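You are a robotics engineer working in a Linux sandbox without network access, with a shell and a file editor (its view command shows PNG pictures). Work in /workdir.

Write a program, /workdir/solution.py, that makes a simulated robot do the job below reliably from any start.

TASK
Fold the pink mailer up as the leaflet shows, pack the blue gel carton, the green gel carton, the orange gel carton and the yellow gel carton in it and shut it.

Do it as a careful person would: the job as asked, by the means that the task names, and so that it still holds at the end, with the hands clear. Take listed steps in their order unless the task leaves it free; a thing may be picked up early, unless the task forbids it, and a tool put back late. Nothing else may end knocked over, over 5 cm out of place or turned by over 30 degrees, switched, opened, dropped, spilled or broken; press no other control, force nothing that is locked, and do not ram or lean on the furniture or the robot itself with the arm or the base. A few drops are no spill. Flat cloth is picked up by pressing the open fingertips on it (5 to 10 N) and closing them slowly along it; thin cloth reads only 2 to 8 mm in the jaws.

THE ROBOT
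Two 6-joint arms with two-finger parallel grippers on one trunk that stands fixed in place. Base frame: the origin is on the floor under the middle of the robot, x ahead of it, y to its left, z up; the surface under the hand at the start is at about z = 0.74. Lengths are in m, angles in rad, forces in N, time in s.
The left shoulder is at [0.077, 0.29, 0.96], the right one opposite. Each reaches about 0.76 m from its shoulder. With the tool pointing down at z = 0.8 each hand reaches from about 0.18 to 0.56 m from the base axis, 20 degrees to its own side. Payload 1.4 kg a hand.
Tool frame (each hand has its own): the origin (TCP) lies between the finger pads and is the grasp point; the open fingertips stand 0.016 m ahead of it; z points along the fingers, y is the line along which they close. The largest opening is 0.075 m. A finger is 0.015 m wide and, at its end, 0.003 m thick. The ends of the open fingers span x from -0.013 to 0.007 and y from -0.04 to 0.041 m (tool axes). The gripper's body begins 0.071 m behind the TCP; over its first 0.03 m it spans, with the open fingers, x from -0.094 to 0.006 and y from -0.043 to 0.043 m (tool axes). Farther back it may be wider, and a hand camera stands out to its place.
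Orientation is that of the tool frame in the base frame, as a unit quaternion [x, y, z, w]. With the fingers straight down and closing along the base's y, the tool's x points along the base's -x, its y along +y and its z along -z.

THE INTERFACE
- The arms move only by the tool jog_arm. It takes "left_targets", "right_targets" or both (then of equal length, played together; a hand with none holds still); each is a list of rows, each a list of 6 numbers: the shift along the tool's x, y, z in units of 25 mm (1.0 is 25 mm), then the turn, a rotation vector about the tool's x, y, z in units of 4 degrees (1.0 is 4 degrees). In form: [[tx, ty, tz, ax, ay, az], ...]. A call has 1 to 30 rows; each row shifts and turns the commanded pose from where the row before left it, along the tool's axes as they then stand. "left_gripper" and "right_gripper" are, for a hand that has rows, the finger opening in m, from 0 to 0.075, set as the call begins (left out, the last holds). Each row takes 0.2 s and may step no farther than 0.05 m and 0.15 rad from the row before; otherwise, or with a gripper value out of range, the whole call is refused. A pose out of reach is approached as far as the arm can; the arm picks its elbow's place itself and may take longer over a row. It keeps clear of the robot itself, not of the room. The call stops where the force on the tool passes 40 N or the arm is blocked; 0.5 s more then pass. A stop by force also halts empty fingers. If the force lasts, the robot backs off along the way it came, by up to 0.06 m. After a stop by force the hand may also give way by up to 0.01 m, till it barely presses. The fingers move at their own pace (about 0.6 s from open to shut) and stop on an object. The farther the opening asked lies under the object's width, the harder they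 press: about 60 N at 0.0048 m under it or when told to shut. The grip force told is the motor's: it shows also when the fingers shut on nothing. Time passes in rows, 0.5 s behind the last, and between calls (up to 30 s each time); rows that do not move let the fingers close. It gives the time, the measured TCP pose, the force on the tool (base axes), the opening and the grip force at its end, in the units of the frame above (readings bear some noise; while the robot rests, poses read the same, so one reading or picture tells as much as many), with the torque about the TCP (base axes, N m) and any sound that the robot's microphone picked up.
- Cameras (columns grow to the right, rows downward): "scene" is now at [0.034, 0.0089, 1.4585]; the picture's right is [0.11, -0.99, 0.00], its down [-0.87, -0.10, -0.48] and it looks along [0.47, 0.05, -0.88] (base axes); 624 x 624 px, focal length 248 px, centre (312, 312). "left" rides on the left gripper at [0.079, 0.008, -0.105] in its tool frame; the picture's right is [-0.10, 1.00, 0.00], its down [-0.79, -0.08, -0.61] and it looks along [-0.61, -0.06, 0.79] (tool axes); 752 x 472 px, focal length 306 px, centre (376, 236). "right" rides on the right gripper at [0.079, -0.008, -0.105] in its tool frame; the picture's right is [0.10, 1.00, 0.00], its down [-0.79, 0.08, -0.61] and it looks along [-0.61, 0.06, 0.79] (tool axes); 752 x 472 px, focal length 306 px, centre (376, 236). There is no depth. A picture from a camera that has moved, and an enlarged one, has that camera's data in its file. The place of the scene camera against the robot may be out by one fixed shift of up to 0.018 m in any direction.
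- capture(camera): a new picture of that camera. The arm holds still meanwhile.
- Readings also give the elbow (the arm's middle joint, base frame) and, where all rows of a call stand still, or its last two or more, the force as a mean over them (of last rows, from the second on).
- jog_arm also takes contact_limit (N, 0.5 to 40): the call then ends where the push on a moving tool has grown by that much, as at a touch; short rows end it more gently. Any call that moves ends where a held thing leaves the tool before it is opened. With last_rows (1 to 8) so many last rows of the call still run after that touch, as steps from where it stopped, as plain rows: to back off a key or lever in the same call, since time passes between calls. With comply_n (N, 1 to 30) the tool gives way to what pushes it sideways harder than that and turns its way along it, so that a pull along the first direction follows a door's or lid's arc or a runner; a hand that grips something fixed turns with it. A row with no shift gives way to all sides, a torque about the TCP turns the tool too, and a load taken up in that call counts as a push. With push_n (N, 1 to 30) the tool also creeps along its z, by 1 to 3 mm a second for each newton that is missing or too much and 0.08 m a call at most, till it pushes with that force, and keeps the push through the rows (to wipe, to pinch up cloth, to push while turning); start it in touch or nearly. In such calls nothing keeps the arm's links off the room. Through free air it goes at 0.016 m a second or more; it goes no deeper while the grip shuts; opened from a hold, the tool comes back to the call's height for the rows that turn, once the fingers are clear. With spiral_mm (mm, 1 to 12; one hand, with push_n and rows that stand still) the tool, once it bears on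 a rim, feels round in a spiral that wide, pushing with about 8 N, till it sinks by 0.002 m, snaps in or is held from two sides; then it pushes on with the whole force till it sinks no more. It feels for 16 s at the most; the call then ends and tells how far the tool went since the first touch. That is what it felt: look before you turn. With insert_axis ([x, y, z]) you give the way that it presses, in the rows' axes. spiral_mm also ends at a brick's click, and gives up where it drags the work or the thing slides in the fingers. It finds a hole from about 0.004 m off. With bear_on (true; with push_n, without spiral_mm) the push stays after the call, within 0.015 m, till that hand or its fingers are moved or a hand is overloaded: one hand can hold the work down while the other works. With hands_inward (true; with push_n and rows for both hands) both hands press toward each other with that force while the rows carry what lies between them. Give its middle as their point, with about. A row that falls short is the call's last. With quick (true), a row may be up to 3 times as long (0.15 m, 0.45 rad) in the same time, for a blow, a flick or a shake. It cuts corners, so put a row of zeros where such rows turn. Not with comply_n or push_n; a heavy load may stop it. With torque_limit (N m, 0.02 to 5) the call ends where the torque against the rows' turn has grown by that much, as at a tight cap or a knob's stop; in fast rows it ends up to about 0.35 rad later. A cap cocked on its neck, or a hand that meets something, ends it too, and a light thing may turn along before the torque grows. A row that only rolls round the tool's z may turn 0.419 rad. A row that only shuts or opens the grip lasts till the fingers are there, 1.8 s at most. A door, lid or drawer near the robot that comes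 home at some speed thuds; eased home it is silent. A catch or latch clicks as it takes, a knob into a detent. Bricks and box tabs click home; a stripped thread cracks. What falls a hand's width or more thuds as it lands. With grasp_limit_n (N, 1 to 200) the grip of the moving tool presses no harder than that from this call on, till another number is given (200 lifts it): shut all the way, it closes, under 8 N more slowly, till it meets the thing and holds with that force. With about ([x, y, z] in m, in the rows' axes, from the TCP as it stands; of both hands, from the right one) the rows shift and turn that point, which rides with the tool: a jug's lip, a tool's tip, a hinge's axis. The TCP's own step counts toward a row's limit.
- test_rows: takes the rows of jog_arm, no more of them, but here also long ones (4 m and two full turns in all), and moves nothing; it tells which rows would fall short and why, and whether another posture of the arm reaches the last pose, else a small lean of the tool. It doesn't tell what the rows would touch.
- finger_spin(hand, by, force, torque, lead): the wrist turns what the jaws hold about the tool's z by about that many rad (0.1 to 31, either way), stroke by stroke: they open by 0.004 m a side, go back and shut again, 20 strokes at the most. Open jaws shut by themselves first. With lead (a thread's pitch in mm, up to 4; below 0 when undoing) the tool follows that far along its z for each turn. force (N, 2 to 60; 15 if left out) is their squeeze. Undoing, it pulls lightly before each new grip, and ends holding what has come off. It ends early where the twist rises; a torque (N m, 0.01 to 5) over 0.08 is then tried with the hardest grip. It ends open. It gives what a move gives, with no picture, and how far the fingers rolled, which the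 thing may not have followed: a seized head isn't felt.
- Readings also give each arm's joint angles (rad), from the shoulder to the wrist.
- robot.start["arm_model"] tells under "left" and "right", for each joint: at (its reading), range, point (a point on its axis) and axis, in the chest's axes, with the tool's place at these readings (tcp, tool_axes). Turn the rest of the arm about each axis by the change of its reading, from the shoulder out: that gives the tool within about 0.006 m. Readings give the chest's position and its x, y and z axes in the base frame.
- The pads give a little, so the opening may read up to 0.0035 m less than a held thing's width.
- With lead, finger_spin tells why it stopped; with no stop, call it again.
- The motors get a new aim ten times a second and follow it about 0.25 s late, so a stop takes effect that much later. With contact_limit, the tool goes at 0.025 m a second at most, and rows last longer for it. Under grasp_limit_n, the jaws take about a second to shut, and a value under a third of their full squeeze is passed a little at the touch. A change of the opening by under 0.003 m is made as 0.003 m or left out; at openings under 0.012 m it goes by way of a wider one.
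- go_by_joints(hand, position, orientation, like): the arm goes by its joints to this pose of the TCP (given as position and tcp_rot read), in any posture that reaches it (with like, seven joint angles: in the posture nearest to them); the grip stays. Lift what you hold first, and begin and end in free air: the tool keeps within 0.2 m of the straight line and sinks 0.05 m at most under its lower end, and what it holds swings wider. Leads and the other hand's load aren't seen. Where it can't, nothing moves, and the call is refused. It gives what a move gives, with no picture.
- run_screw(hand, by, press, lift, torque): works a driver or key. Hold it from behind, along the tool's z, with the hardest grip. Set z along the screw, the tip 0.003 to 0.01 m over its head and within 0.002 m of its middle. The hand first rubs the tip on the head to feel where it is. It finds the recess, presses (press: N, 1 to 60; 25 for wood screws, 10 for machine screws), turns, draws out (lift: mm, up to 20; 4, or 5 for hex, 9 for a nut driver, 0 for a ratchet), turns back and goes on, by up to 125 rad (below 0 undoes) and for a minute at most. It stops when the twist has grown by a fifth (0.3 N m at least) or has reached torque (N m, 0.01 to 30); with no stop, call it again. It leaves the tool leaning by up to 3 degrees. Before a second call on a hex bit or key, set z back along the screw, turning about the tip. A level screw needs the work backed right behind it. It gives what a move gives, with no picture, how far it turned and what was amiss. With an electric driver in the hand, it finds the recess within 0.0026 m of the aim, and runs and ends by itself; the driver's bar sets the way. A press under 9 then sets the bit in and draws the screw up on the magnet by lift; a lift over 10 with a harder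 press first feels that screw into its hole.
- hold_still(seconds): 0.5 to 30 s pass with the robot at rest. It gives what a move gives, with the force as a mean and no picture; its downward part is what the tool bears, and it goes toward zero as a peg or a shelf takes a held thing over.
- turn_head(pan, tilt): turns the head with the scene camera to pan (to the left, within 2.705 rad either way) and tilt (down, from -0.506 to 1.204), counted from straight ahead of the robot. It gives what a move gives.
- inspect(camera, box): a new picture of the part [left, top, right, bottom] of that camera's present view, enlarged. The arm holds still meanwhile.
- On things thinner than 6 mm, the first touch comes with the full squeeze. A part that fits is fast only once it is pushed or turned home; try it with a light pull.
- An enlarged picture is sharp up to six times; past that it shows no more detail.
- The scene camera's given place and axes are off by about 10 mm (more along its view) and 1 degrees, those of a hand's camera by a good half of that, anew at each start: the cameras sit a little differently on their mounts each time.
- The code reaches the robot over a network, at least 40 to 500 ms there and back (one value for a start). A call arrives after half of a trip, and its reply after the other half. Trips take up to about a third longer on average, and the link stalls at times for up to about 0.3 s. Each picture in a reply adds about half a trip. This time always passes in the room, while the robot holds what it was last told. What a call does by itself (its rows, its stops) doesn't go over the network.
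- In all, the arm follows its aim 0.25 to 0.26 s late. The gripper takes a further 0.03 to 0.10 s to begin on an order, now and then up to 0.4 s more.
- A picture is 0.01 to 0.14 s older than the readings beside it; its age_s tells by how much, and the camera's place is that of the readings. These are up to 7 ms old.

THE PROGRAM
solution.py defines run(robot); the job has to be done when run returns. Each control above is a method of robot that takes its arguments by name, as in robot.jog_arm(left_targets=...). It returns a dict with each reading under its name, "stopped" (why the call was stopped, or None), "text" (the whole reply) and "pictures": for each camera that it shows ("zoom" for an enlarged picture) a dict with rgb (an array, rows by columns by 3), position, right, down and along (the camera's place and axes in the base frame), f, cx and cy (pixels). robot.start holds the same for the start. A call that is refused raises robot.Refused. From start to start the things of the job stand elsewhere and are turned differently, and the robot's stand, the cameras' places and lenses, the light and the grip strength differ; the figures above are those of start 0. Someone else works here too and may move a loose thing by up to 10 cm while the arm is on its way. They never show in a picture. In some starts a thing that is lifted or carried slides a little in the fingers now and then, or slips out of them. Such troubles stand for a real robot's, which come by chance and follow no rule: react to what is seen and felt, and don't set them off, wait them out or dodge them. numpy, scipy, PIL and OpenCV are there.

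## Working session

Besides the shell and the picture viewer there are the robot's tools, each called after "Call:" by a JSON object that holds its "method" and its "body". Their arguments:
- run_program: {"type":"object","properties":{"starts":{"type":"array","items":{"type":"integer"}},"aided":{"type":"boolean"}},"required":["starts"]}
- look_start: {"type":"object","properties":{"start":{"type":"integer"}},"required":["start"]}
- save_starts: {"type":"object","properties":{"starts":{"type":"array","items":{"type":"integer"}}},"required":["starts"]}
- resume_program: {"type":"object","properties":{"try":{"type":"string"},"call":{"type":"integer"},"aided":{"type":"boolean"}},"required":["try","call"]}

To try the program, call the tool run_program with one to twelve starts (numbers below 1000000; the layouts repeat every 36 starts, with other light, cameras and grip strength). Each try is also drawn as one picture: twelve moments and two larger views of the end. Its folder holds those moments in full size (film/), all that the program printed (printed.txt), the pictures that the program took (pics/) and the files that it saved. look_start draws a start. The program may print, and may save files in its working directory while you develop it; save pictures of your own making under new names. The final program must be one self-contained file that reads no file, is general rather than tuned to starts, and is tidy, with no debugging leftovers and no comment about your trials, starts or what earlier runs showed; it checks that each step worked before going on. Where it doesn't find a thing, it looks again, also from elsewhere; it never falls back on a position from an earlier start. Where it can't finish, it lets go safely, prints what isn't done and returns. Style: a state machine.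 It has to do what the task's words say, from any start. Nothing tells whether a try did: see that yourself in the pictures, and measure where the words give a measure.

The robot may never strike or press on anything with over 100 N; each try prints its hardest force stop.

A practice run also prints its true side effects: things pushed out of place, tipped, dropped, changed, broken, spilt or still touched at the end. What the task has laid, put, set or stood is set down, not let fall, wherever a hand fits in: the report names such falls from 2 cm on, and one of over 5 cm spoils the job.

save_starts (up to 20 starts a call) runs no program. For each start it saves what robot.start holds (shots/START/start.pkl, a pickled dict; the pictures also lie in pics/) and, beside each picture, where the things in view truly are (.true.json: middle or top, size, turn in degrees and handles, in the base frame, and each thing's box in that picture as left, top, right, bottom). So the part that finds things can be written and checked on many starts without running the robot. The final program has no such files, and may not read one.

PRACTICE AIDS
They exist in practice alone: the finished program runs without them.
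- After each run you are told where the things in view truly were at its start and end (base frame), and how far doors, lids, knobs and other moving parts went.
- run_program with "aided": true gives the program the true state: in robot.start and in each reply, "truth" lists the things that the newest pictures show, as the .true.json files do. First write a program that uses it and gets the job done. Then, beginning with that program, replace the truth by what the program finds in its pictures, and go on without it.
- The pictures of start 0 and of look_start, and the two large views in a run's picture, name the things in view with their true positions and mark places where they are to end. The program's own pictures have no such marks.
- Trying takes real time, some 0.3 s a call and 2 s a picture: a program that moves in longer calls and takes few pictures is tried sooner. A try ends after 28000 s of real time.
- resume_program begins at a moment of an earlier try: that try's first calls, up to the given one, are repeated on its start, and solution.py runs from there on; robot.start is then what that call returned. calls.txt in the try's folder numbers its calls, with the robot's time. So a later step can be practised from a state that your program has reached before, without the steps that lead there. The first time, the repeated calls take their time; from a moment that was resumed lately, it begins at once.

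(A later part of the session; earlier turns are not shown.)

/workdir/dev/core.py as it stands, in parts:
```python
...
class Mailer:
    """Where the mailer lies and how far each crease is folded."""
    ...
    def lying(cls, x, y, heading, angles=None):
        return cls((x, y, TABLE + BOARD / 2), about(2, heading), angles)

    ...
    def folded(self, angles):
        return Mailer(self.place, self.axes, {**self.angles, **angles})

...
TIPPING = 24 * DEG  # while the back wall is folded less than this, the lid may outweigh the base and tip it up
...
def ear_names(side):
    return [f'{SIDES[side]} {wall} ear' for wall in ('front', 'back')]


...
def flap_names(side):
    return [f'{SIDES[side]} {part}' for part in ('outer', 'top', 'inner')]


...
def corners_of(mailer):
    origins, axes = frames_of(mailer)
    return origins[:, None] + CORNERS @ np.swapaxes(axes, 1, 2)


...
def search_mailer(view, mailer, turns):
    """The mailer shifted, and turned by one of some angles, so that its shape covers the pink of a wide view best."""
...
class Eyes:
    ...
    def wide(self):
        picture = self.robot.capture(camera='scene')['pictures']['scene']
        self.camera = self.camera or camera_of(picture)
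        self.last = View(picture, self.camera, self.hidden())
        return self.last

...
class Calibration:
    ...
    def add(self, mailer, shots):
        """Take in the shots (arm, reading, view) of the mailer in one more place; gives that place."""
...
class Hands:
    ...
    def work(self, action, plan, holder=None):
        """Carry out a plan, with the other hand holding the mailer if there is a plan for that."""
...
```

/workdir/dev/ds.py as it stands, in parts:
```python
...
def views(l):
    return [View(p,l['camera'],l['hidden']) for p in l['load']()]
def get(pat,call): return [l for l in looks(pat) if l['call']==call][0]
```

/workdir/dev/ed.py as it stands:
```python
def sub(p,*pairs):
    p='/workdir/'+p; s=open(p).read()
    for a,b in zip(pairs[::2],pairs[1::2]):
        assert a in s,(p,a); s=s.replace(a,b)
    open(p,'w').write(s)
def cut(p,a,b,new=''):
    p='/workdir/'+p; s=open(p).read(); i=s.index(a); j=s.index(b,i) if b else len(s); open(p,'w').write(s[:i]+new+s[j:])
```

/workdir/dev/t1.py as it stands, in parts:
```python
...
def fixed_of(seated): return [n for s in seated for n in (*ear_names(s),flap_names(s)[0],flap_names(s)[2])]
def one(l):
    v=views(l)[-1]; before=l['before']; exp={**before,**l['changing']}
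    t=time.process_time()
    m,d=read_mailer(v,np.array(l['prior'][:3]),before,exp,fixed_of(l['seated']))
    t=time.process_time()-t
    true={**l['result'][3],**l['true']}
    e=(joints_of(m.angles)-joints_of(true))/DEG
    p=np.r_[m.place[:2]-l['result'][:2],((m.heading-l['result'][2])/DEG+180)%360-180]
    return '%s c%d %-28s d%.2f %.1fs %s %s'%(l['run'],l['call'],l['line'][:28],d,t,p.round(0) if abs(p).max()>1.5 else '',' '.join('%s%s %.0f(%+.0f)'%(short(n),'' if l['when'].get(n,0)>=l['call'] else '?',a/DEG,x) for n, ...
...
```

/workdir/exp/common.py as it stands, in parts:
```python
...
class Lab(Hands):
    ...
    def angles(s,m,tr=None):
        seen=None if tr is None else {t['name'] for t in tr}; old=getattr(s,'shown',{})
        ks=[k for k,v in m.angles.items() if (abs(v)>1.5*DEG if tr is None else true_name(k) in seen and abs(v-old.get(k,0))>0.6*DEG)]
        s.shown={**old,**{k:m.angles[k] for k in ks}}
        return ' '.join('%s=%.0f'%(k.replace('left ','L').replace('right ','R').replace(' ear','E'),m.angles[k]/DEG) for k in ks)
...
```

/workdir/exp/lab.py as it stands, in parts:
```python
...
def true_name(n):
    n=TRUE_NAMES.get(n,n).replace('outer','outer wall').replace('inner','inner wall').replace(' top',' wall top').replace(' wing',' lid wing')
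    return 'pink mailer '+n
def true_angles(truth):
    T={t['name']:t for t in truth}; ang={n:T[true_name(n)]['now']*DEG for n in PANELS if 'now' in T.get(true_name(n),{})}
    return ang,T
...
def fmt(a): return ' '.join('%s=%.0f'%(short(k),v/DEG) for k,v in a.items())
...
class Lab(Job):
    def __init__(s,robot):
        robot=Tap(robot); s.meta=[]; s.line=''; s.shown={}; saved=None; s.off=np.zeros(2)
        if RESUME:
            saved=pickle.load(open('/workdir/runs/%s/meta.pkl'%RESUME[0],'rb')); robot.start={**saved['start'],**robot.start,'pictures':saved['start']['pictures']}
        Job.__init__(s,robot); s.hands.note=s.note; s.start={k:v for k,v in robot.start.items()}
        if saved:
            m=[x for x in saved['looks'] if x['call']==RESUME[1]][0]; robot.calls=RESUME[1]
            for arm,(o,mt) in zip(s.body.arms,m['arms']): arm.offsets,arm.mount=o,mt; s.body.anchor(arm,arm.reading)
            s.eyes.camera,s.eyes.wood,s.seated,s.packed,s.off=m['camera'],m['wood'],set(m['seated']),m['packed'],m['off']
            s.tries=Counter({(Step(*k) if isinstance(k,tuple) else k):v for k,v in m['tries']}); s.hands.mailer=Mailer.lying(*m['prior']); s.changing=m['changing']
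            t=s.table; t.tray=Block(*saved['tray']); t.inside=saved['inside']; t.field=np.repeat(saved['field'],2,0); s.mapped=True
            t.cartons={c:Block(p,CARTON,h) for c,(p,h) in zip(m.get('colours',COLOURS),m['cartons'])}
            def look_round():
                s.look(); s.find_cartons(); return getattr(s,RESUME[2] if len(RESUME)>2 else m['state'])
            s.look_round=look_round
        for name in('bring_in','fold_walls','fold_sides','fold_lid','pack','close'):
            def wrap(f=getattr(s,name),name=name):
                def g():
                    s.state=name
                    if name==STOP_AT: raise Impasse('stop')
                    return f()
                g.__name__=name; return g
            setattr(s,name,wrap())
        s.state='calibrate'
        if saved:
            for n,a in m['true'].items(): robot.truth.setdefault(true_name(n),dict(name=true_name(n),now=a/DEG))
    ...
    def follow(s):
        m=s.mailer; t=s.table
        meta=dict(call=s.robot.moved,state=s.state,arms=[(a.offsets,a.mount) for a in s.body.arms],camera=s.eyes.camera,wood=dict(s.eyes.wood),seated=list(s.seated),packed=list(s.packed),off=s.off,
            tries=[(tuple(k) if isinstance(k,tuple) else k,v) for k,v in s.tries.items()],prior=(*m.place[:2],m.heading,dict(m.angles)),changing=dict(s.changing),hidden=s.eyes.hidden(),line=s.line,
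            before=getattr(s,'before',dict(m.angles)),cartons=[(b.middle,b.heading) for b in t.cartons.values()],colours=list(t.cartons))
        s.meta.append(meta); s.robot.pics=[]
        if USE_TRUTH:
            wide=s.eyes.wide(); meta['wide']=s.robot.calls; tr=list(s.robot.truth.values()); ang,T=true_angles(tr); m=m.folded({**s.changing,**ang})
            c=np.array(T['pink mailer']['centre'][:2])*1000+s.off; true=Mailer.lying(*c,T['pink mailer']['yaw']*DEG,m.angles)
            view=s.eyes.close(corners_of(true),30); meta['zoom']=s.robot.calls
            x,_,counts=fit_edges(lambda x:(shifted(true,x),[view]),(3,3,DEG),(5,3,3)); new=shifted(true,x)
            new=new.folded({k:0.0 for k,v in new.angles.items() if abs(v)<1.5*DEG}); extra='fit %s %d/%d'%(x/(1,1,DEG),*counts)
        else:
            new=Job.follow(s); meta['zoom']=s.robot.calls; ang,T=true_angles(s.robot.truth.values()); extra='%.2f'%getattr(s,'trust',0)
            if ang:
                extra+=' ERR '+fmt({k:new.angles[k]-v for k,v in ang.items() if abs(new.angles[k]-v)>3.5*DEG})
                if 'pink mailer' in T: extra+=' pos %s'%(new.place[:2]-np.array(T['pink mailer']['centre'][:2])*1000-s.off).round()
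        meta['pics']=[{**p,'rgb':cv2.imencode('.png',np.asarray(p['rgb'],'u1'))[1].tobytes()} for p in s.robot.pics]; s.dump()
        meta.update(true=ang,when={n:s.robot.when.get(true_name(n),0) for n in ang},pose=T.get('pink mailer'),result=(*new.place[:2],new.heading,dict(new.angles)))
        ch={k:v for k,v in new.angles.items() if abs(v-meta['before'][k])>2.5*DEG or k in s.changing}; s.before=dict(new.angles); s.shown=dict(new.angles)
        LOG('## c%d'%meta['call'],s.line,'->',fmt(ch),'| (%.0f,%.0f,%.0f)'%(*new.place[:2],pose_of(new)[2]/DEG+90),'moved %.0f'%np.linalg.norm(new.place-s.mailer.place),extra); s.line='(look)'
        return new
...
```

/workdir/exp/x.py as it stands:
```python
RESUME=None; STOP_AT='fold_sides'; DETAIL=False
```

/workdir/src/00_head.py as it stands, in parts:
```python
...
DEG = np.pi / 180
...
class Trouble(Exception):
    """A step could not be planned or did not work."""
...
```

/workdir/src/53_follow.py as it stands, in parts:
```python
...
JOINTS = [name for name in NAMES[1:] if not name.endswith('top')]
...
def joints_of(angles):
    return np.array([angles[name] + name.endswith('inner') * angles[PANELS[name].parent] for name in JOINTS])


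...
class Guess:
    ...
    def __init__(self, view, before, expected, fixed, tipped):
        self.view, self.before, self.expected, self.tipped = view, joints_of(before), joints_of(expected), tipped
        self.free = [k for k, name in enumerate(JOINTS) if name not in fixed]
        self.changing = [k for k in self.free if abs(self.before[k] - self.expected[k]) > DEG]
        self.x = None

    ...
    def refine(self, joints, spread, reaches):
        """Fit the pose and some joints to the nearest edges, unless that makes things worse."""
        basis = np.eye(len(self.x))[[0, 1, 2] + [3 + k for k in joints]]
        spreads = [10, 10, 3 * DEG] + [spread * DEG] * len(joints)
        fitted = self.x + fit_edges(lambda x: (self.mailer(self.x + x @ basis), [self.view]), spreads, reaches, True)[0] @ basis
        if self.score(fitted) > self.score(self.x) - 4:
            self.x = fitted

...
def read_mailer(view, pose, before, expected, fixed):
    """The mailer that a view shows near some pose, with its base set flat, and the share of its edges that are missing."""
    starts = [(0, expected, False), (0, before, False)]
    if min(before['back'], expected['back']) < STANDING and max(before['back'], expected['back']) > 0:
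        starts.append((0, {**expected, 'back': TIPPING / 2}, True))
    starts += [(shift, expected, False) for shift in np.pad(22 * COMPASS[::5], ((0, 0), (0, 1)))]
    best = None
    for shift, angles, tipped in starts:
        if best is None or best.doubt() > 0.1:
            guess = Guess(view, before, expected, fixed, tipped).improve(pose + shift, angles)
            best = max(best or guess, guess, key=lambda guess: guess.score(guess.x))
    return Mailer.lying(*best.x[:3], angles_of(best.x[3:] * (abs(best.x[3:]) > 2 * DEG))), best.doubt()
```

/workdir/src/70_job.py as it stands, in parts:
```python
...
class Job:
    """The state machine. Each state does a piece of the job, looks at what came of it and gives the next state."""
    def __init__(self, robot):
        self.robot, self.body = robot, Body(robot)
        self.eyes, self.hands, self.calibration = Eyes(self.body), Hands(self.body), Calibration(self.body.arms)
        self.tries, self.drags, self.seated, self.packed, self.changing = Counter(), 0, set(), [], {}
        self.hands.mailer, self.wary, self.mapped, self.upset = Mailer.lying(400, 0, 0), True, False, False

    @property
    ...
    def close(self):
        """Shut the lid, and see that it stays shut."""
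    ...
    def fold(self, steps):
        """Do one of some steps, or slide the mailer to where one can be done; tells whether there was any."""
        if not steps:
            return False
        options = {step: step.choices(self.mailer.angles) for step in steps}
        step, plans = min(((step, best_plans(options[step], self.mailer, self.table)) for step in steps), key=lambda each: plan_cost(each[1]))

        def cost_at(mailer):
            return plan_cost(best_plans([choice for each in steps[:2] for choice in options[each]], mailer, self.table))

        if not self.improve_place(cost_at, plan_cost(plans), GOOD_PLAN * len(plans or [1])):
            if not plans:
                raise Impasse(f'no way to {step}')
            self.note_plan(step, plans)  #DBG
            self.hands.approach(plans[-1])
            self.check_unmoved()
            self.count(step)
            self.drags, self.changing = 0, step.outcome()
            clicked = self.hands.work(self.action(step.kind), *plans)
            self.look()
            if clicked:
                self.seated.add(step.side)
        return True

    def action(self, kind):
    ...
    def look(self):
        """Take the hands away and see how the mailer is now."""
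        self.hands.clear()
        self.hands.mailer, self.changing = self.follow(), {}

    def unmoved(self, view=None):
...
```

View /tmp/t2.png

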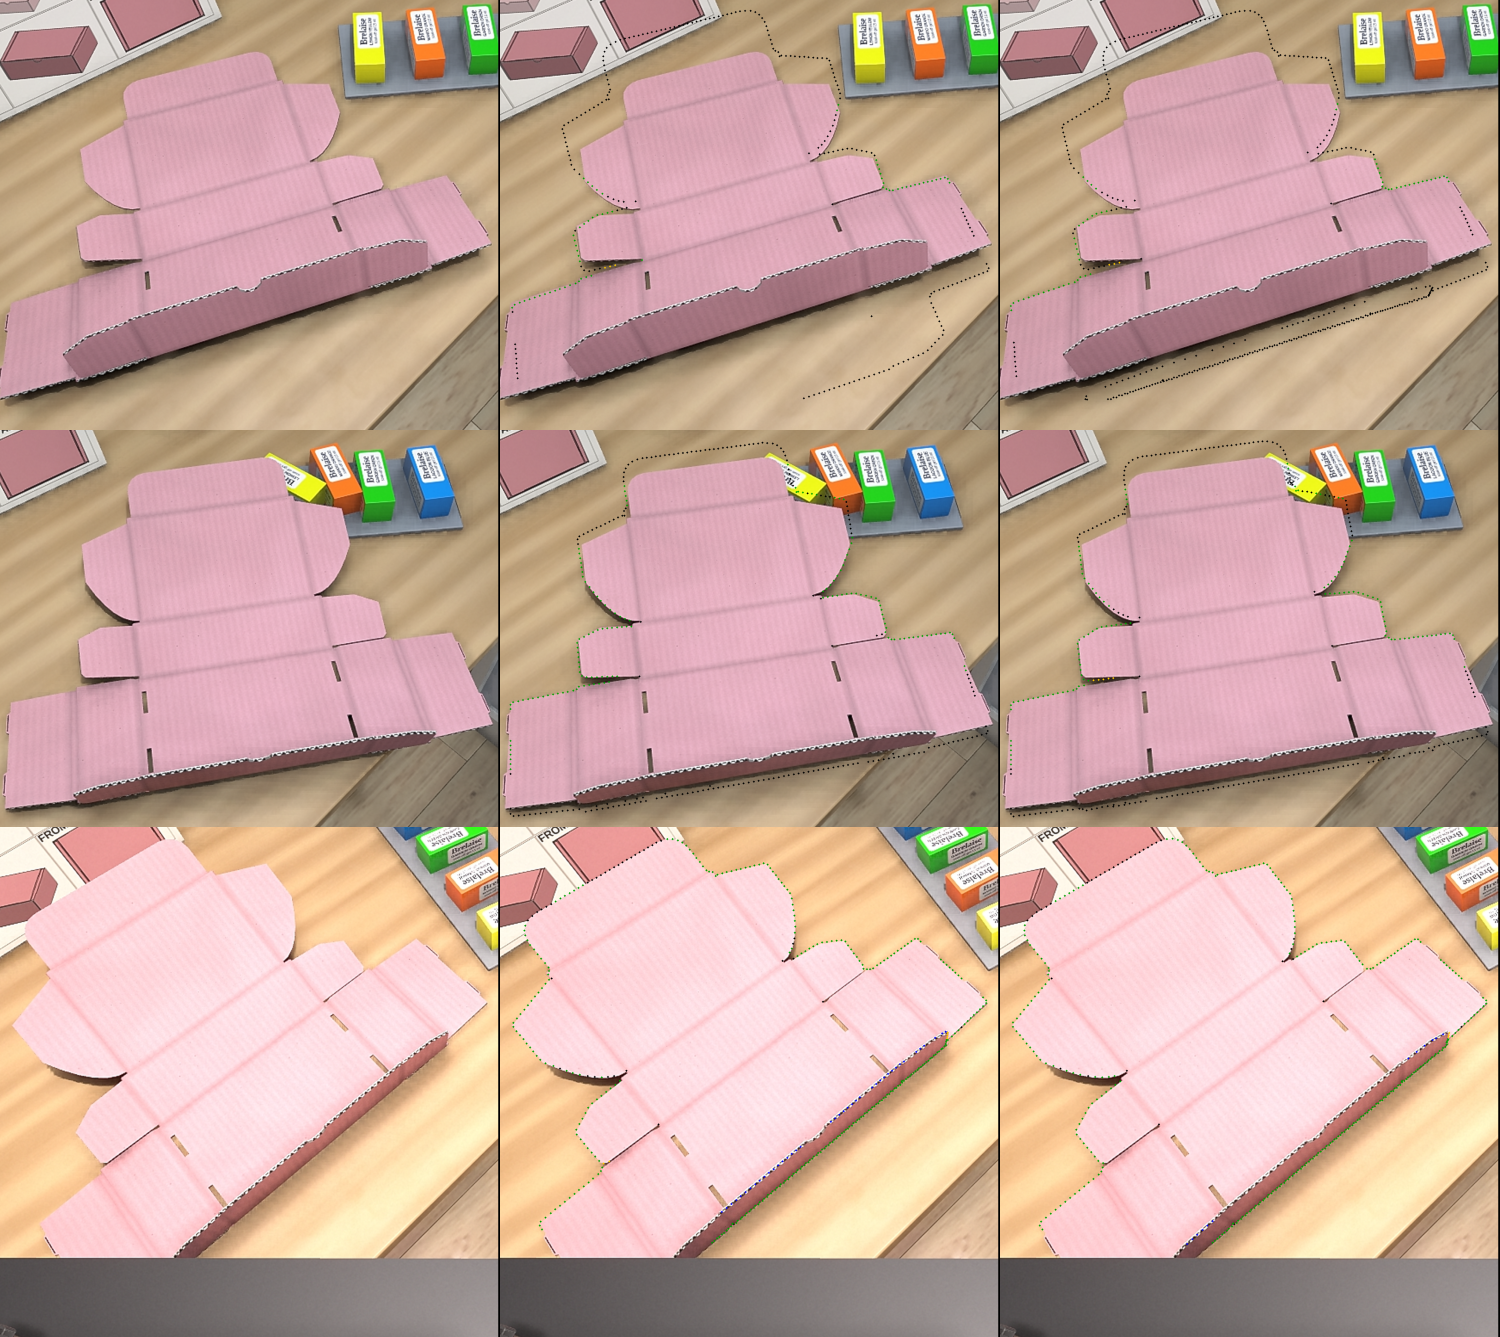

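```bash
cd /workdir && export OMP_NUM_THREADS=1 && cat src/60_hands.py
```

```text
# ---------------------------------------------------------------- carrying out the tracks

PARKED = np.array([1.2, -0.1, 1.9, 1.3, 0.0, 0.0])


class Hands:
    """Takes the arms along their plans."""

    def __init__(self, body):
        self.body, self.mailer, self.table, self.busy = body, None, Table(), []

    def arm(self, plan):
        return self.body.arms[plan.side < 0]

    def go(self, arm, q, room=32.0):
        scene = Scene(self.mailer, self.table, self.body.other(arm).balls())
        self.body.move(arm, timed(find_path(scene, arm.side, arm.opening, arm.aim, q, room), scene, arm.side, arm.opening))

    def park(self, arm):
        parked = PARKED * (arm.side, 1, 1, 1, 1, 1)
        if abs(arm.aim - parked).max() > 0.05:
            self.go(arm, parked)
            self.body.anchor(arm, arm.command)

    def slide(self, arm, corners, step=8.0, **options):
        """Take the fingertips along straight lines from where they are through some postures."""
        self.body.move(arm, straight([arm.aim, *corners], arm.side, step)[0], **options)

    def stay(self, arm, rows, force=None, spot=TIP, **options):
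        self.body.move(arm, [arm.aim] * rows, force, spot, **options)

    def draw_back(self, arm, distance):
        tcp, axes = tool_pose(arm.aim, arm.side)
        q = joints_for(tcp - distance * axes[:, 2], axes, arm.side)
        q = [q for q in (q, joints_for(tcp + distance * UP, axes, arm.side)) if joint_room(q) > 0]
        self.slide(arm, q[:1] or [arm.aim - (0, distance / 400, 0, 0, 0, 0)])

    def approach(self, plan):
        """Bring an arm to the first station of its plan."""
        arm = self.arm(plan)
        if arm not in self.busy:
            self.busy.append(arm)
            arm.opening = plan.track.stations[0].gap
            self.go(arm, plan.q[0])
        return arm

    def reach(self, plan):
        """Bring an arm to the second station of its plan."""
        arm = self.approach(plan)
        self.slide(arm, plan.q[1:2], grasp_limit_n=200)
        self.body.settle(arm)
        return arm

    def pry(self, plan):
        """Lift a flat panel by its edge far enough to leave it standing off the table."""
        arm, body, facts = self.reach(plan), self.body, plan.track.facts
        panel, width, inner = PANELS[facts['name']], facts['width'], facts['inner'][plan.ways[0]]
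        tcp, axes = tool_pose(plan.q[2], arm.side)
        rolls = np.arange(0, facts['top'] + BOARD / width, 1.5 * DEG)
        path = arm.posture(tcp + axes @ (TIP + inner),
                           turn(np.multiply.outer(rolls, self.mailer.way(panel.parent, panel.axis))) @ axes, TIP + inner)
        presses = np.outer(pry_press(facts['squeeze'], rolls), -UP)
        press = presses[0]
        body.move(arm, [plan.q[2]] * 3, press / 4, TIP - 0.3 * inner)
        arm.opening = width - 1
        self.stay(arm, 2, press / 4, TIP - 0.3 * inner)
        self.stay(arm, 4, np.outer([0.4, 0.7, 1, 1], press), TIP + 0.2 * inner)
        arm.opening = width - 16
        self.stay(arm, 4, press, TIP + 0.2 * inner, grasp_limit_n=facts['squeeze'])
        self.stay(arm, 3, press, TIP + np.outer([0.5, 0.8, 1], inner))
        self.note('shut', arm)  #DBG
        for part in np.array_split(np.arange(len(path)), 3):
            if arm.gap > arm.opening + 0.8:
                body.move(arm, path[part], presses[part], TIP + inner)
                press = presses[part[-1]]
                self.note('roll', arm)  #DBG
        if arm.gap > arm.opening + 0.8:
            body.wait(6)
        self.stay(arm, 5, np.outer([0.8, 0.6, 0.4, 0.2, 0.1], press), TIP + inner)
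        arm.opening = min(arm.gap + 6, 75.0)
        self.stay(arm, 2)
        self.draw_back(arm, 35.0)
        self.note('off', arm)  #DBG

    def pushes(self, plan, first, last, step=4.0):
        """Postures, forces and their spots for the rows from one station of a plan to another."""
        stations, ways = plan.track.stations[first:last + 1], plan.ways[first:last + 1]
        path, progress = straight(plan.q[np.r_[first:last + 1, last]], plan.side, step, step * 0.6 * DEG)
        forces = [np.zeros(3) if station.force is None else self.mailer.axes @ station.force for station in stations]
        return path, between(forces, progress), between([s.spot[way] for s, way in zip(stations, ways)], progress)

    def follow(self, plan, first, last, **options):
        self.body.move(self.arm(plan), *self.pushes(plan, first, last), **options)
        self.note('at %d' % last, self.arm(plan))  #DBG

    def steer(self, plan, first, last, rows=5):
        """Follow stations in short moves, and after each make up for what the card has pushed the arm aside."""
        arm, (path, forces, spots) = self.arm(plan), self.pushes(plan, first, last)
        start, end = (plan.track.stations[k].gap for k in (first, last))
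        count = min(len(path), max(1 + len(path) // (rows + 1), int(abs(end - start) / 5)))
        for part in np.array_split(np.arange(len(path)), count):
            gap = start + (end - start) * (part.mean() + 1) / len(path)
            arm.opening = 0.0 if gap < 6 else max(gap, 12.5)
            self.body.move(arm, path[part], forces[part], spots[part])
            arm.correct()
        self.note('at %d' % last, arm)  #DBG

    def relax(self, arm):
        for share in (0.5, 0.0):
            arm.bias = share * arm.bias
            self.stay(arm, 1)

    def pinch(self, arm, q, force=200):
        """Shut the fingers on a panel while going to a posture."""
        arm.opening = 0.0
        self.body.move(arm, np.r_[np.linspace(arm.aim, q, 4)[1:], [q] * 3], grasp_limit_n=force)
        self.note('pinch', arm)  #DBG
        if not 0.3 * BOARD < arm.gap < 3 * BOARD:
            raise Trouble('the fingers missed the card')

    def overfold(self, plan, force=200):
        """Pinch a wall and fold it far over, wait till its crease has given, bring it back and let go."""
        arm, top = self.reach(plan), len(plan.q) - 6
        self.pinch(arm, plan.q[2], force)
        for k in range(2, top, 2):
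            self.follow(plan, k, min(k + 2, top))
        self.body.wait(9)
        self.note('held', arm, True)  #DBG
        self.follow(plan, top, top + 4)
        arm.opening = plan.track.stations[-1].gap
        self.stay(arm, 2)
        self.slide(arm, plan.q[-1:])
        self.note('off', arm)  #DBG

    def hold(self, plan):
        """Press the mailer down, and follow the stations that are left with the same force."""
        arm, stations = self.reach(plan), plan.track.stations
        force, spot = stations[2].force, stations[2].spot[plan.ways[2]]
        self.slide(arm, plan.q[2:3], 4.0)
        self.note('touch', arm)  #DBG
        self.stay(arm, 6, np.outer([0.15, 0.3, 0.5, 0.75, 1, 1], force), spot)
        self.note('hold', arm)  #DBG
        for k in range(3, len(stations) - 1):
            force = force + np.clip(0.2 * arm.lag * (1, 1, 0), -1, 1)
            arm.opening = stations[k].gap
            self.body.move(arm, plan.q[k], force, spot)
            self.note('cinch', arm)  #DBG

    def unhold(self, plan):
        arm, station = self.arm(plan), plan.track.stations[2]
        self.stay(arm, 5, np.outer([0.75, 0.5, 0.3, 0.15, 0], station.force), station.spot[plan.ways[2]])
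        self.slide(arm, plan.q[-1:])

    def work(self, action, plan, holder=None):
        """Carry out a plan, with the other hand holding the mailer if there is a plan for that."""
        if holder:
            self.hold(holder)
        self.mailer = self.mailer.folded(plan.track.stations[0].mailer.angles)
        result = action(plan)
        self.mailer = self.mailer.folded(plan.track.stations[-1].mailer.angles)
        if holder:
            self.unhold(holder)
        return result

    def stroke(self, plan):
        """Push a panel far over with the fingertips and wait till its crease has given."""
        arm, top = self.reach(plan), len(plan.q) - 5
        for k in range(1, top, 3):
            self.steer(plan, k, min(k + 3, top))
        for _ in range(3):
            self.body.wait(2)
            arm.correct()
            self.stay(arm, 1, *[part[-1] for part in self.pushes(plan, top, top)[1:]])
        self.note('held', arm, True)  #DBG
        self.steer(plan, top, top + 3)
        self.relax(arm)
        self.slide(arm, plan.q[-1:])

    def roll(self, plan):
        """Roll a side flap over the ears, squeeze the double wall flat and work it down till its tabs have clicked."""
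        arm, stations, self.body.heard = self.reach(plan), plan.track.stations, ''
        for k in range(1, len(stations) - 5):
            self.steer(plan, k, k + 1)
            if np.linalg.norm(arm.lag) > 18:
                raise Trouble('the side wall is stuck')
        self.relax(arm)
        for squeeze in (9, 12, 7, 14, 10):
            if not self.clicked():
                self.seat(plan, squeeze)
        arm.opening = stations[-1].gap
        self.stay(arm, 2, grasp_limit_n=200)
        self.slide(arm, plan.q[-2:])
        return self.clicked()

    def clicked(self):
        return self.body.heard.count('click') >= 2

    def squeeze(self, arm, q):
        """Take the open jaws to a posture round a double wall and shut them hard."""
        arm.opening = max(arm.gap + 4, 16.0)
        self.stay(arm, 1, grasp_limit_n=200)
        self.slide(arm, [q])
        self.body.settle(arm, 1.5)
        arm.opening = 0.0
        self.stay(arm, 4)
        self.note('squeezed', arm)  #DBG

    def seat(self, plan, squeeze):
        """Stroke a double wall downward with a light grip.

        Squeezed flat, the tabs stand on the outer lips of their slots. So the tool is canted till the jaws gape a little,
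        which lets the foot of the inner wall come away from the ears.
        """
        arm, (deep, top, bottom) = self.arm(plan), plan.q[-5:-2]
        for _ in range(2):
            if arm.gap > 3 * BOARD + 2.5:
                self.squeeze(arm, deep)
        self.squeeze(arm, top)
        flat, lever, press = arm.gap, plan.track.stations[-3].spot[plan.ways[-3]] - TIP, 0.8 * squeeze
        cant, floor = 0.8, tool_pose(bottom, arm.side)[0][2]
        self.stay(arm, 3, grasp_limit_n=squeeze)
        for q in np.linspace(top, bottom, 13)[1:]:
            if self.clicked() or arm.pose[0][2] < floor:
                break
            self.body.move(arm, [q] * 2, -UP * press, TIP + lever * cant * 1.3 * squeeze / press)
            self.note('seat %.1f %.0f' % (cant, press), arm)  #DBG
            cant = np.clip(cant + 0.25 * (arm.gap < flat + 1.6) - 0.2 * (arm.gap > flat + 2.5), 0, 2.2)
            press = np.clip(press - np.clip(0.8 * arm.lag[2], -3, 3), 4, 24)
        self.stay(arm, 1)

    def close(self, plan):
        """Bring the lid down with its tuck flap bent in, and press it home."""
        arm, home = self.reach(plan), len(plan.q) - 3
        for k in range(1, home):
            self.steer(plan, k, k + 1)
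        self.body.wait(10)
        self.note('held', arm, True)  #DBG
        self.steer(plan, home, home + 1)
        self.relax(arm)
        self.slide(arm, plan.q[-1:])

    def drag(self, plan, end=None):
        """Slide something by pressing on it, or the mailer by its front wall; the end is where the mailer then lies."""
        arm, push = self.reach(plan), plan.track.stations[2].force
        if push is None:
            self.pinch(arm, plan.q[2])
            self.slide(arm, plan.q[3:-2], 6.0)
            self.body.settle(arm)
        else:
            self.slide(arm, plan.q[2:3], 4.0)
            self.stay(arm, 3, np.outer([0.4, 0.8, 1], push))
            path = straight(plan.q[2:-2], arm.side, 6.0)[0]
            for part in np.array_split(path, 1 + len(path) // 7) + [path[-1:]] * 2:
                self.body.move(arm, part, push)
                push = np.r_[np.clip(push + 0.15 * arm.lag, -5, 5)[:2], push[2]]
            self.note('pushed', arm)  #DBG
            self.stay(arm, 3, np.outer([0.6, 0.3, 0], push))
        self.mailer, arm.opening = end or self.mailer, plan.track.stations[-1].gap
        self.stay(arm, 2)
        self.note('dragged', arm)  #DBG
        self.slide(arm, plan.q[-1:])

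    def rake(self, plan):
        """Draw a carton sideways."""
        arm = self.reach(plan)
        self.slide(arm, plan.q[2:4], 3.0)
        self.body.settle(arm)
        self.slide(arm, plan.q[4:], 6.0)

    def carry(self, plan, unmoved):
        """Take a carton, bring it to its place and set it down; or back, should the mailer have been moved meanwhile."""
        arm, stations, facts, way = self.arm(plan), plan.track.stations, plan.track.facts, plan.ways[0]
        load = np.c_[(CARTON_BALLS[:, :3] - facts['spot'][way]) @ facts['grip'][way] + TIP, CARTON_BALLS[:, 3]]
        scene = Scene(self.mailer, self.table, self.body.other(arm).balls(), load)
        path = timed(find_path(scene, arm.side, CARTON[1], plan.q[2], plan.q[3], 22.0), scene, arm.side, CARTON[1])
        self.slide(arm, plan.q[1:2], 5.0)
        self.body.settle(arm)
        arm.opening = 0.0
        self.stay(arm, 10, grasp_limit_n=CARTON_GRIP)
        self.note('grip', arm)  #DBG
        self.check_grip(arm)
        arm.load = load
        self.slide(arm, plan.q[2:3], 6.0)
        self.check_grip(arm)
        self.body.move(arm, path)
        if not unmoved():
            self.body.move(arm, path[::-1])
            self.slide(arm, plan.q[2:0:-1], 6.0)
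            raise Trouble('the mailer has been moved')
        self.slide(arm, plan.q[4:5], 6.0)
        self.body.settle(arm)
        self.note('above', arm)  #DBG
        self.check_grip(arm)
        self.slide(arm, plan.q[5:6], 4.0)
        self.stay(arm, 2)
        self.note('down', arm)  #DBG
        arm.load, arm.opening = None, arm.gap + stations[5].gap - CARTON[1]
        self.stay(arm, 3)
        self.slide(arm, plan.q[6:], 6.0)

    @staticmethod
    def grips(arm):
        return CARTON[1] - 6 < arm.gap < CARTON[1] + 5

    def check_grip(self, arm):
        if not self.grips(arm):
            raise Trouble('the carton is not in the fingers')

    def let_go(self):
        """Set down what a hand holds, take all force off the card and draw the hands back, the last one to work first."""
        while self.busy:
            arm = self.busy.pop()
            load, arm.load, arm.bias, arm.aim = arm.load, None, np.zeros(6), arm.q
            self.stay(arm, 3)
            if load is not None and self.grips(arm):
                tcp, axes = arm.pose
                lower = joints_for(tcp - UP * (placed(load, tcp, axes)[:, 2].min() - TABLE - CARTON[2] / 2), axes, arm.side)
                if joint_room(lower) > 0:
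                    with contextlib.suppress(Trouble):
                        self.slide(arm, [lower], 4.0, contact_limit=6)
            arm.opening = min(arm.gap + 10, 75.0)
            self.stay(arm, 3)
            self.draw_back(arm, 40.0)

    def clear(self):
        """Take both hands away from the mailer, beginning with the one that came last."""
        for arm in self.busy[::-1] + list(self.body.arms):
            self.park(arm)
        self.busy = []
```

```bash
cd /workdir && export OMP_NUM_THREADS=1 && python3 - <<'E'
import sys; sys.path.insert(0,'dev')
from ed import *
sub('src/53_follow.py',"""if abs(self.before[k] - self.expected[k]) > DEG]""","""if abs(self.before[k] - self.expected[k]) > DEG or tipped and JOINTS[k] == 'back']""",
"""        spreads = [10, 10, 3 * DEG] + [spread * DEG] * len(joints)
""","""        spreads = [10, 10, 3 * DEG] + [spread * DEG * (1 if self.x[3 + k] or k in self.changing else 0.2) for k in joints]
""",
"""        starts.append((0, {**expected, 'back': TIPPING / 2}, True))
""","""        starts += [(0, {**expected, 'back': share * TIPPING}, True) for share in (0.8, 0.4)]
""")
sub('src/70_job.py',"""        self.hands.mailer, self.changing = self.follow(), {}
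""","""        self.hands.mailer = self.follow()
        self.folds, self.changing = self.mailer.angles, {}

    def follow(self):
        \"\"\"The mailer as the scene camera shows it; where it isn't as thought, the whole table is searched for it.\"\"\"
        expected, readings = self.mailer.folded({**self.folds, **self.changing}), []
        fixed = [name for side in self.seated for name in (*ear_names(side), *flap_names(side))]
        for reach in (0, 48, 180):
            guess = search_mailer(self.eyes.wide(), expected, np.arange(-reach, reach + 1, 4) * DEG) if reach else expected
            view = self.eyes.close([corners_of(guess), corners_of(guess.folded(self.folds))], 35)
            readings.append(read_mailer(view, np.r_[guess.place[:2], guess.heading], self.folds, guess.angles, fixed))
            mailer, doubt = min(readings, key=lambda reading: reading[1])
            self.trust = doubt  #DBG
            if doubt < (0.25 if reach < 180 else 0.45):
                return mailer
        raise Trouble('the mailer cannot be made out')
""",
"""            clicked = self.hands.work(self.action(step.kind), *plans)
            self.look()
            if clicked:
                self.seated.add(step.side)
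""","""            if self.hands.work(self.action(step.kind), *plans):
                self.seated.add(step.side)
            self.look()
""",
"""        self.tries, self.drags, self.seated, self.packed, self.changing = Counter(), 0, set(), [], {}
        self.hands.mailer, self.wary, self.mapped, self.upset = Mailer.lying(400, 0, 0), True, False, False
""","""        self.tries, self.drags, self.seated, self.packed = Counter(), 0, set(), []
        self.hands.mailer, self.wary, self.mapped, self.upset = Mailer.lying(400, 0, 0), True, False, False
        self.folds, self.changing = self.mailer.angles, {}
""")
sub('exp/lab.py',"s.changing=m['changing']\n","s.changing=m['changing']; s.folds=dict(m['before']); s.before=dict(m['before'])\n",
"""            new=Job.follow(s); meta['zoom']=s.robot.calls; ang,T=true_angles(s.robot.truth.values()); extra='%.2f'%getattr(s,'trust',0)
            if ang:
                extra+=' ERR '+fmt({k:new.angles[k]-v for k,v in ang.items() if abs(new.angles[k]-v)>3.5*DEG})
                if 'pink mailer' in T: extra+=' pos %s'%(new.place[:2]-np.array(T['pink mailer']['centre'][:2])*1000-s.off).round()
""","""            if 'truth' in s.start: s.eyes.wide()
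            try: new=Job.follow(s)
            finally: meta['pics']=[{**p,'rgb':cv2.imencode('.png',np.asarray(p['rgb'],'u1'))[1].tobytes()} for p in s.robot.pics]
            meta['zoom']=s.robot.calls; ang,T=true_angles(s.robot.truth.values()); extra='d%.2f'%getattr(s,'trust',0)
            if ang:
                fresh={k:v for k,v in ang.items() if s.robot.when.get(true_name(k),0)>s.robot.moved}; e=dict(zip(JOINTS,joints_of(new.angles)-joints_of({**new.angles,**fresh})))
                e={k:v for k,v in e.items() if abs(v)>4.5*DEG}; extra+=' ERR '*bool(e)+fmt(e)
                if 'pink mailer' in T:
                    d=new.place[:2]-np.array(T['pink mailer']['centre'][:2])*1000-s.off
                    if abs(d).max()>6: extra+=' pos %s'%d.round()
""")
sub('dev/t1.py',"""    m,d=read_mailer(v,np.array(l['prior'][:3]),before,exp,fixed_of(l['seated']))
""","""    m,d=read_mailer(v,np.array(l['prior'][:3]),before,exp,fixed_of(l['seated']))
    if d>0.25:
        g=search_mailer(views(l)[0],Mailer.lying(*l['prior'][:3],exp),np.arange(-48,49,4)*DEG)
        m,d=read_mailer(v,np.r_[g.place[:2],g.heading],before,exp,fixed_of(l['seated']))
""")
E
python3 build.py exp/lab.py exp/x.py && cd dev && timeout 550 python3 t1.py 061,073,074,075,077
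```

```text
061s23 c161 fold front (middle) L 0.0    d0.01 0.7s  LFE -12(+12)
061s23 c181 fold front (middle) L 0.0    d0.01 0.1s  LFE 11(-23)
061s23 c200 drag to [320. 160.  20.] L 0 d0.01 0.1s  LFE 3(+8)
061s23 c243 raise back (left back ear) L d0.01 0.3s  LBE 21(+6)
061s23 c397 fold ear (right front ear) R d0.02 0.1s  F? 77(+7)
061s23 c675 roll first side (right) RL 0 d0.02 0.6s  RBE? 90(+4)
061s23 c834 roll first side (right) RL 0 d0.03 0.6s  RFE? 86(-6)
073s23 c678 roll first side (right) RL 0 d0.03 0.5s  Ri? 144(+36)
073s23 c726 lift side (left) LR 0.0      d0.03 0.3s  Ri? 179(-36)
074s23 c1050 fold wing (right wing) RL 0. d0.08 0.3s  tuck? 65(+6) Rw? 90(+4)
074s23 c1181 pack orange R 0.0            d0.10 4.0s  Rw? 90(+4)
075s0 c254 pry ear (left back ear) L 0. d0.00 0.2s  LBE 32(-5)
075s0 c273 raise back (left back ear) L d0.01 3.0s [-2. -1.  0.] 
075s0 c282 fold back (left back ear) L  d0.01 1.1s [-2. -2.  0.] 
075s0 c297 fold back (left back ear) L  d0.01 3.3s [-2. -0.  0.] 
075s0 c310 fold back (left back ear) L  d0.01 4.5s [-2. -1.  0.] 
075s0 c325 fold back (left back ear) L  d0.01 4.3s [-2. -1.  0.] 
075s0 c340 fold back (left back ear) L  d0.01 4.7s [-2. -1.  0.] 
075s0 c357 drag to [360.  20.  10.] L 0 d0.07 2.0s  F? 72(+9) B? 21(-13) lid? -0(+18) RBE? 1(+6)
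075s0 c831 roll first side (right) RL 0 d0.04 1.8s  LFE 83(+7)
075s0 c877 lift side (left) LR 0.0      d0.03 0.3s  LBE? 82(+7)
075s0 c1022 fold wing (right wing) RL 0. d0.06 0.2s  tuck? 59(+13)
077s15 c318 fold back (right back ear) R d0.08 0.4s  LBE? 19(-4)
077s20 c213 raise back (left back ear) L d0.10 0.5s  LBE 9(+7)
077s20 c252 fold back (right back ear) R d0.09 0.3s  Rw? -10(+10)
077s31 c270 fold back (right back ear) R d0.01 0.5s  LBE? 27(-24)
121
```

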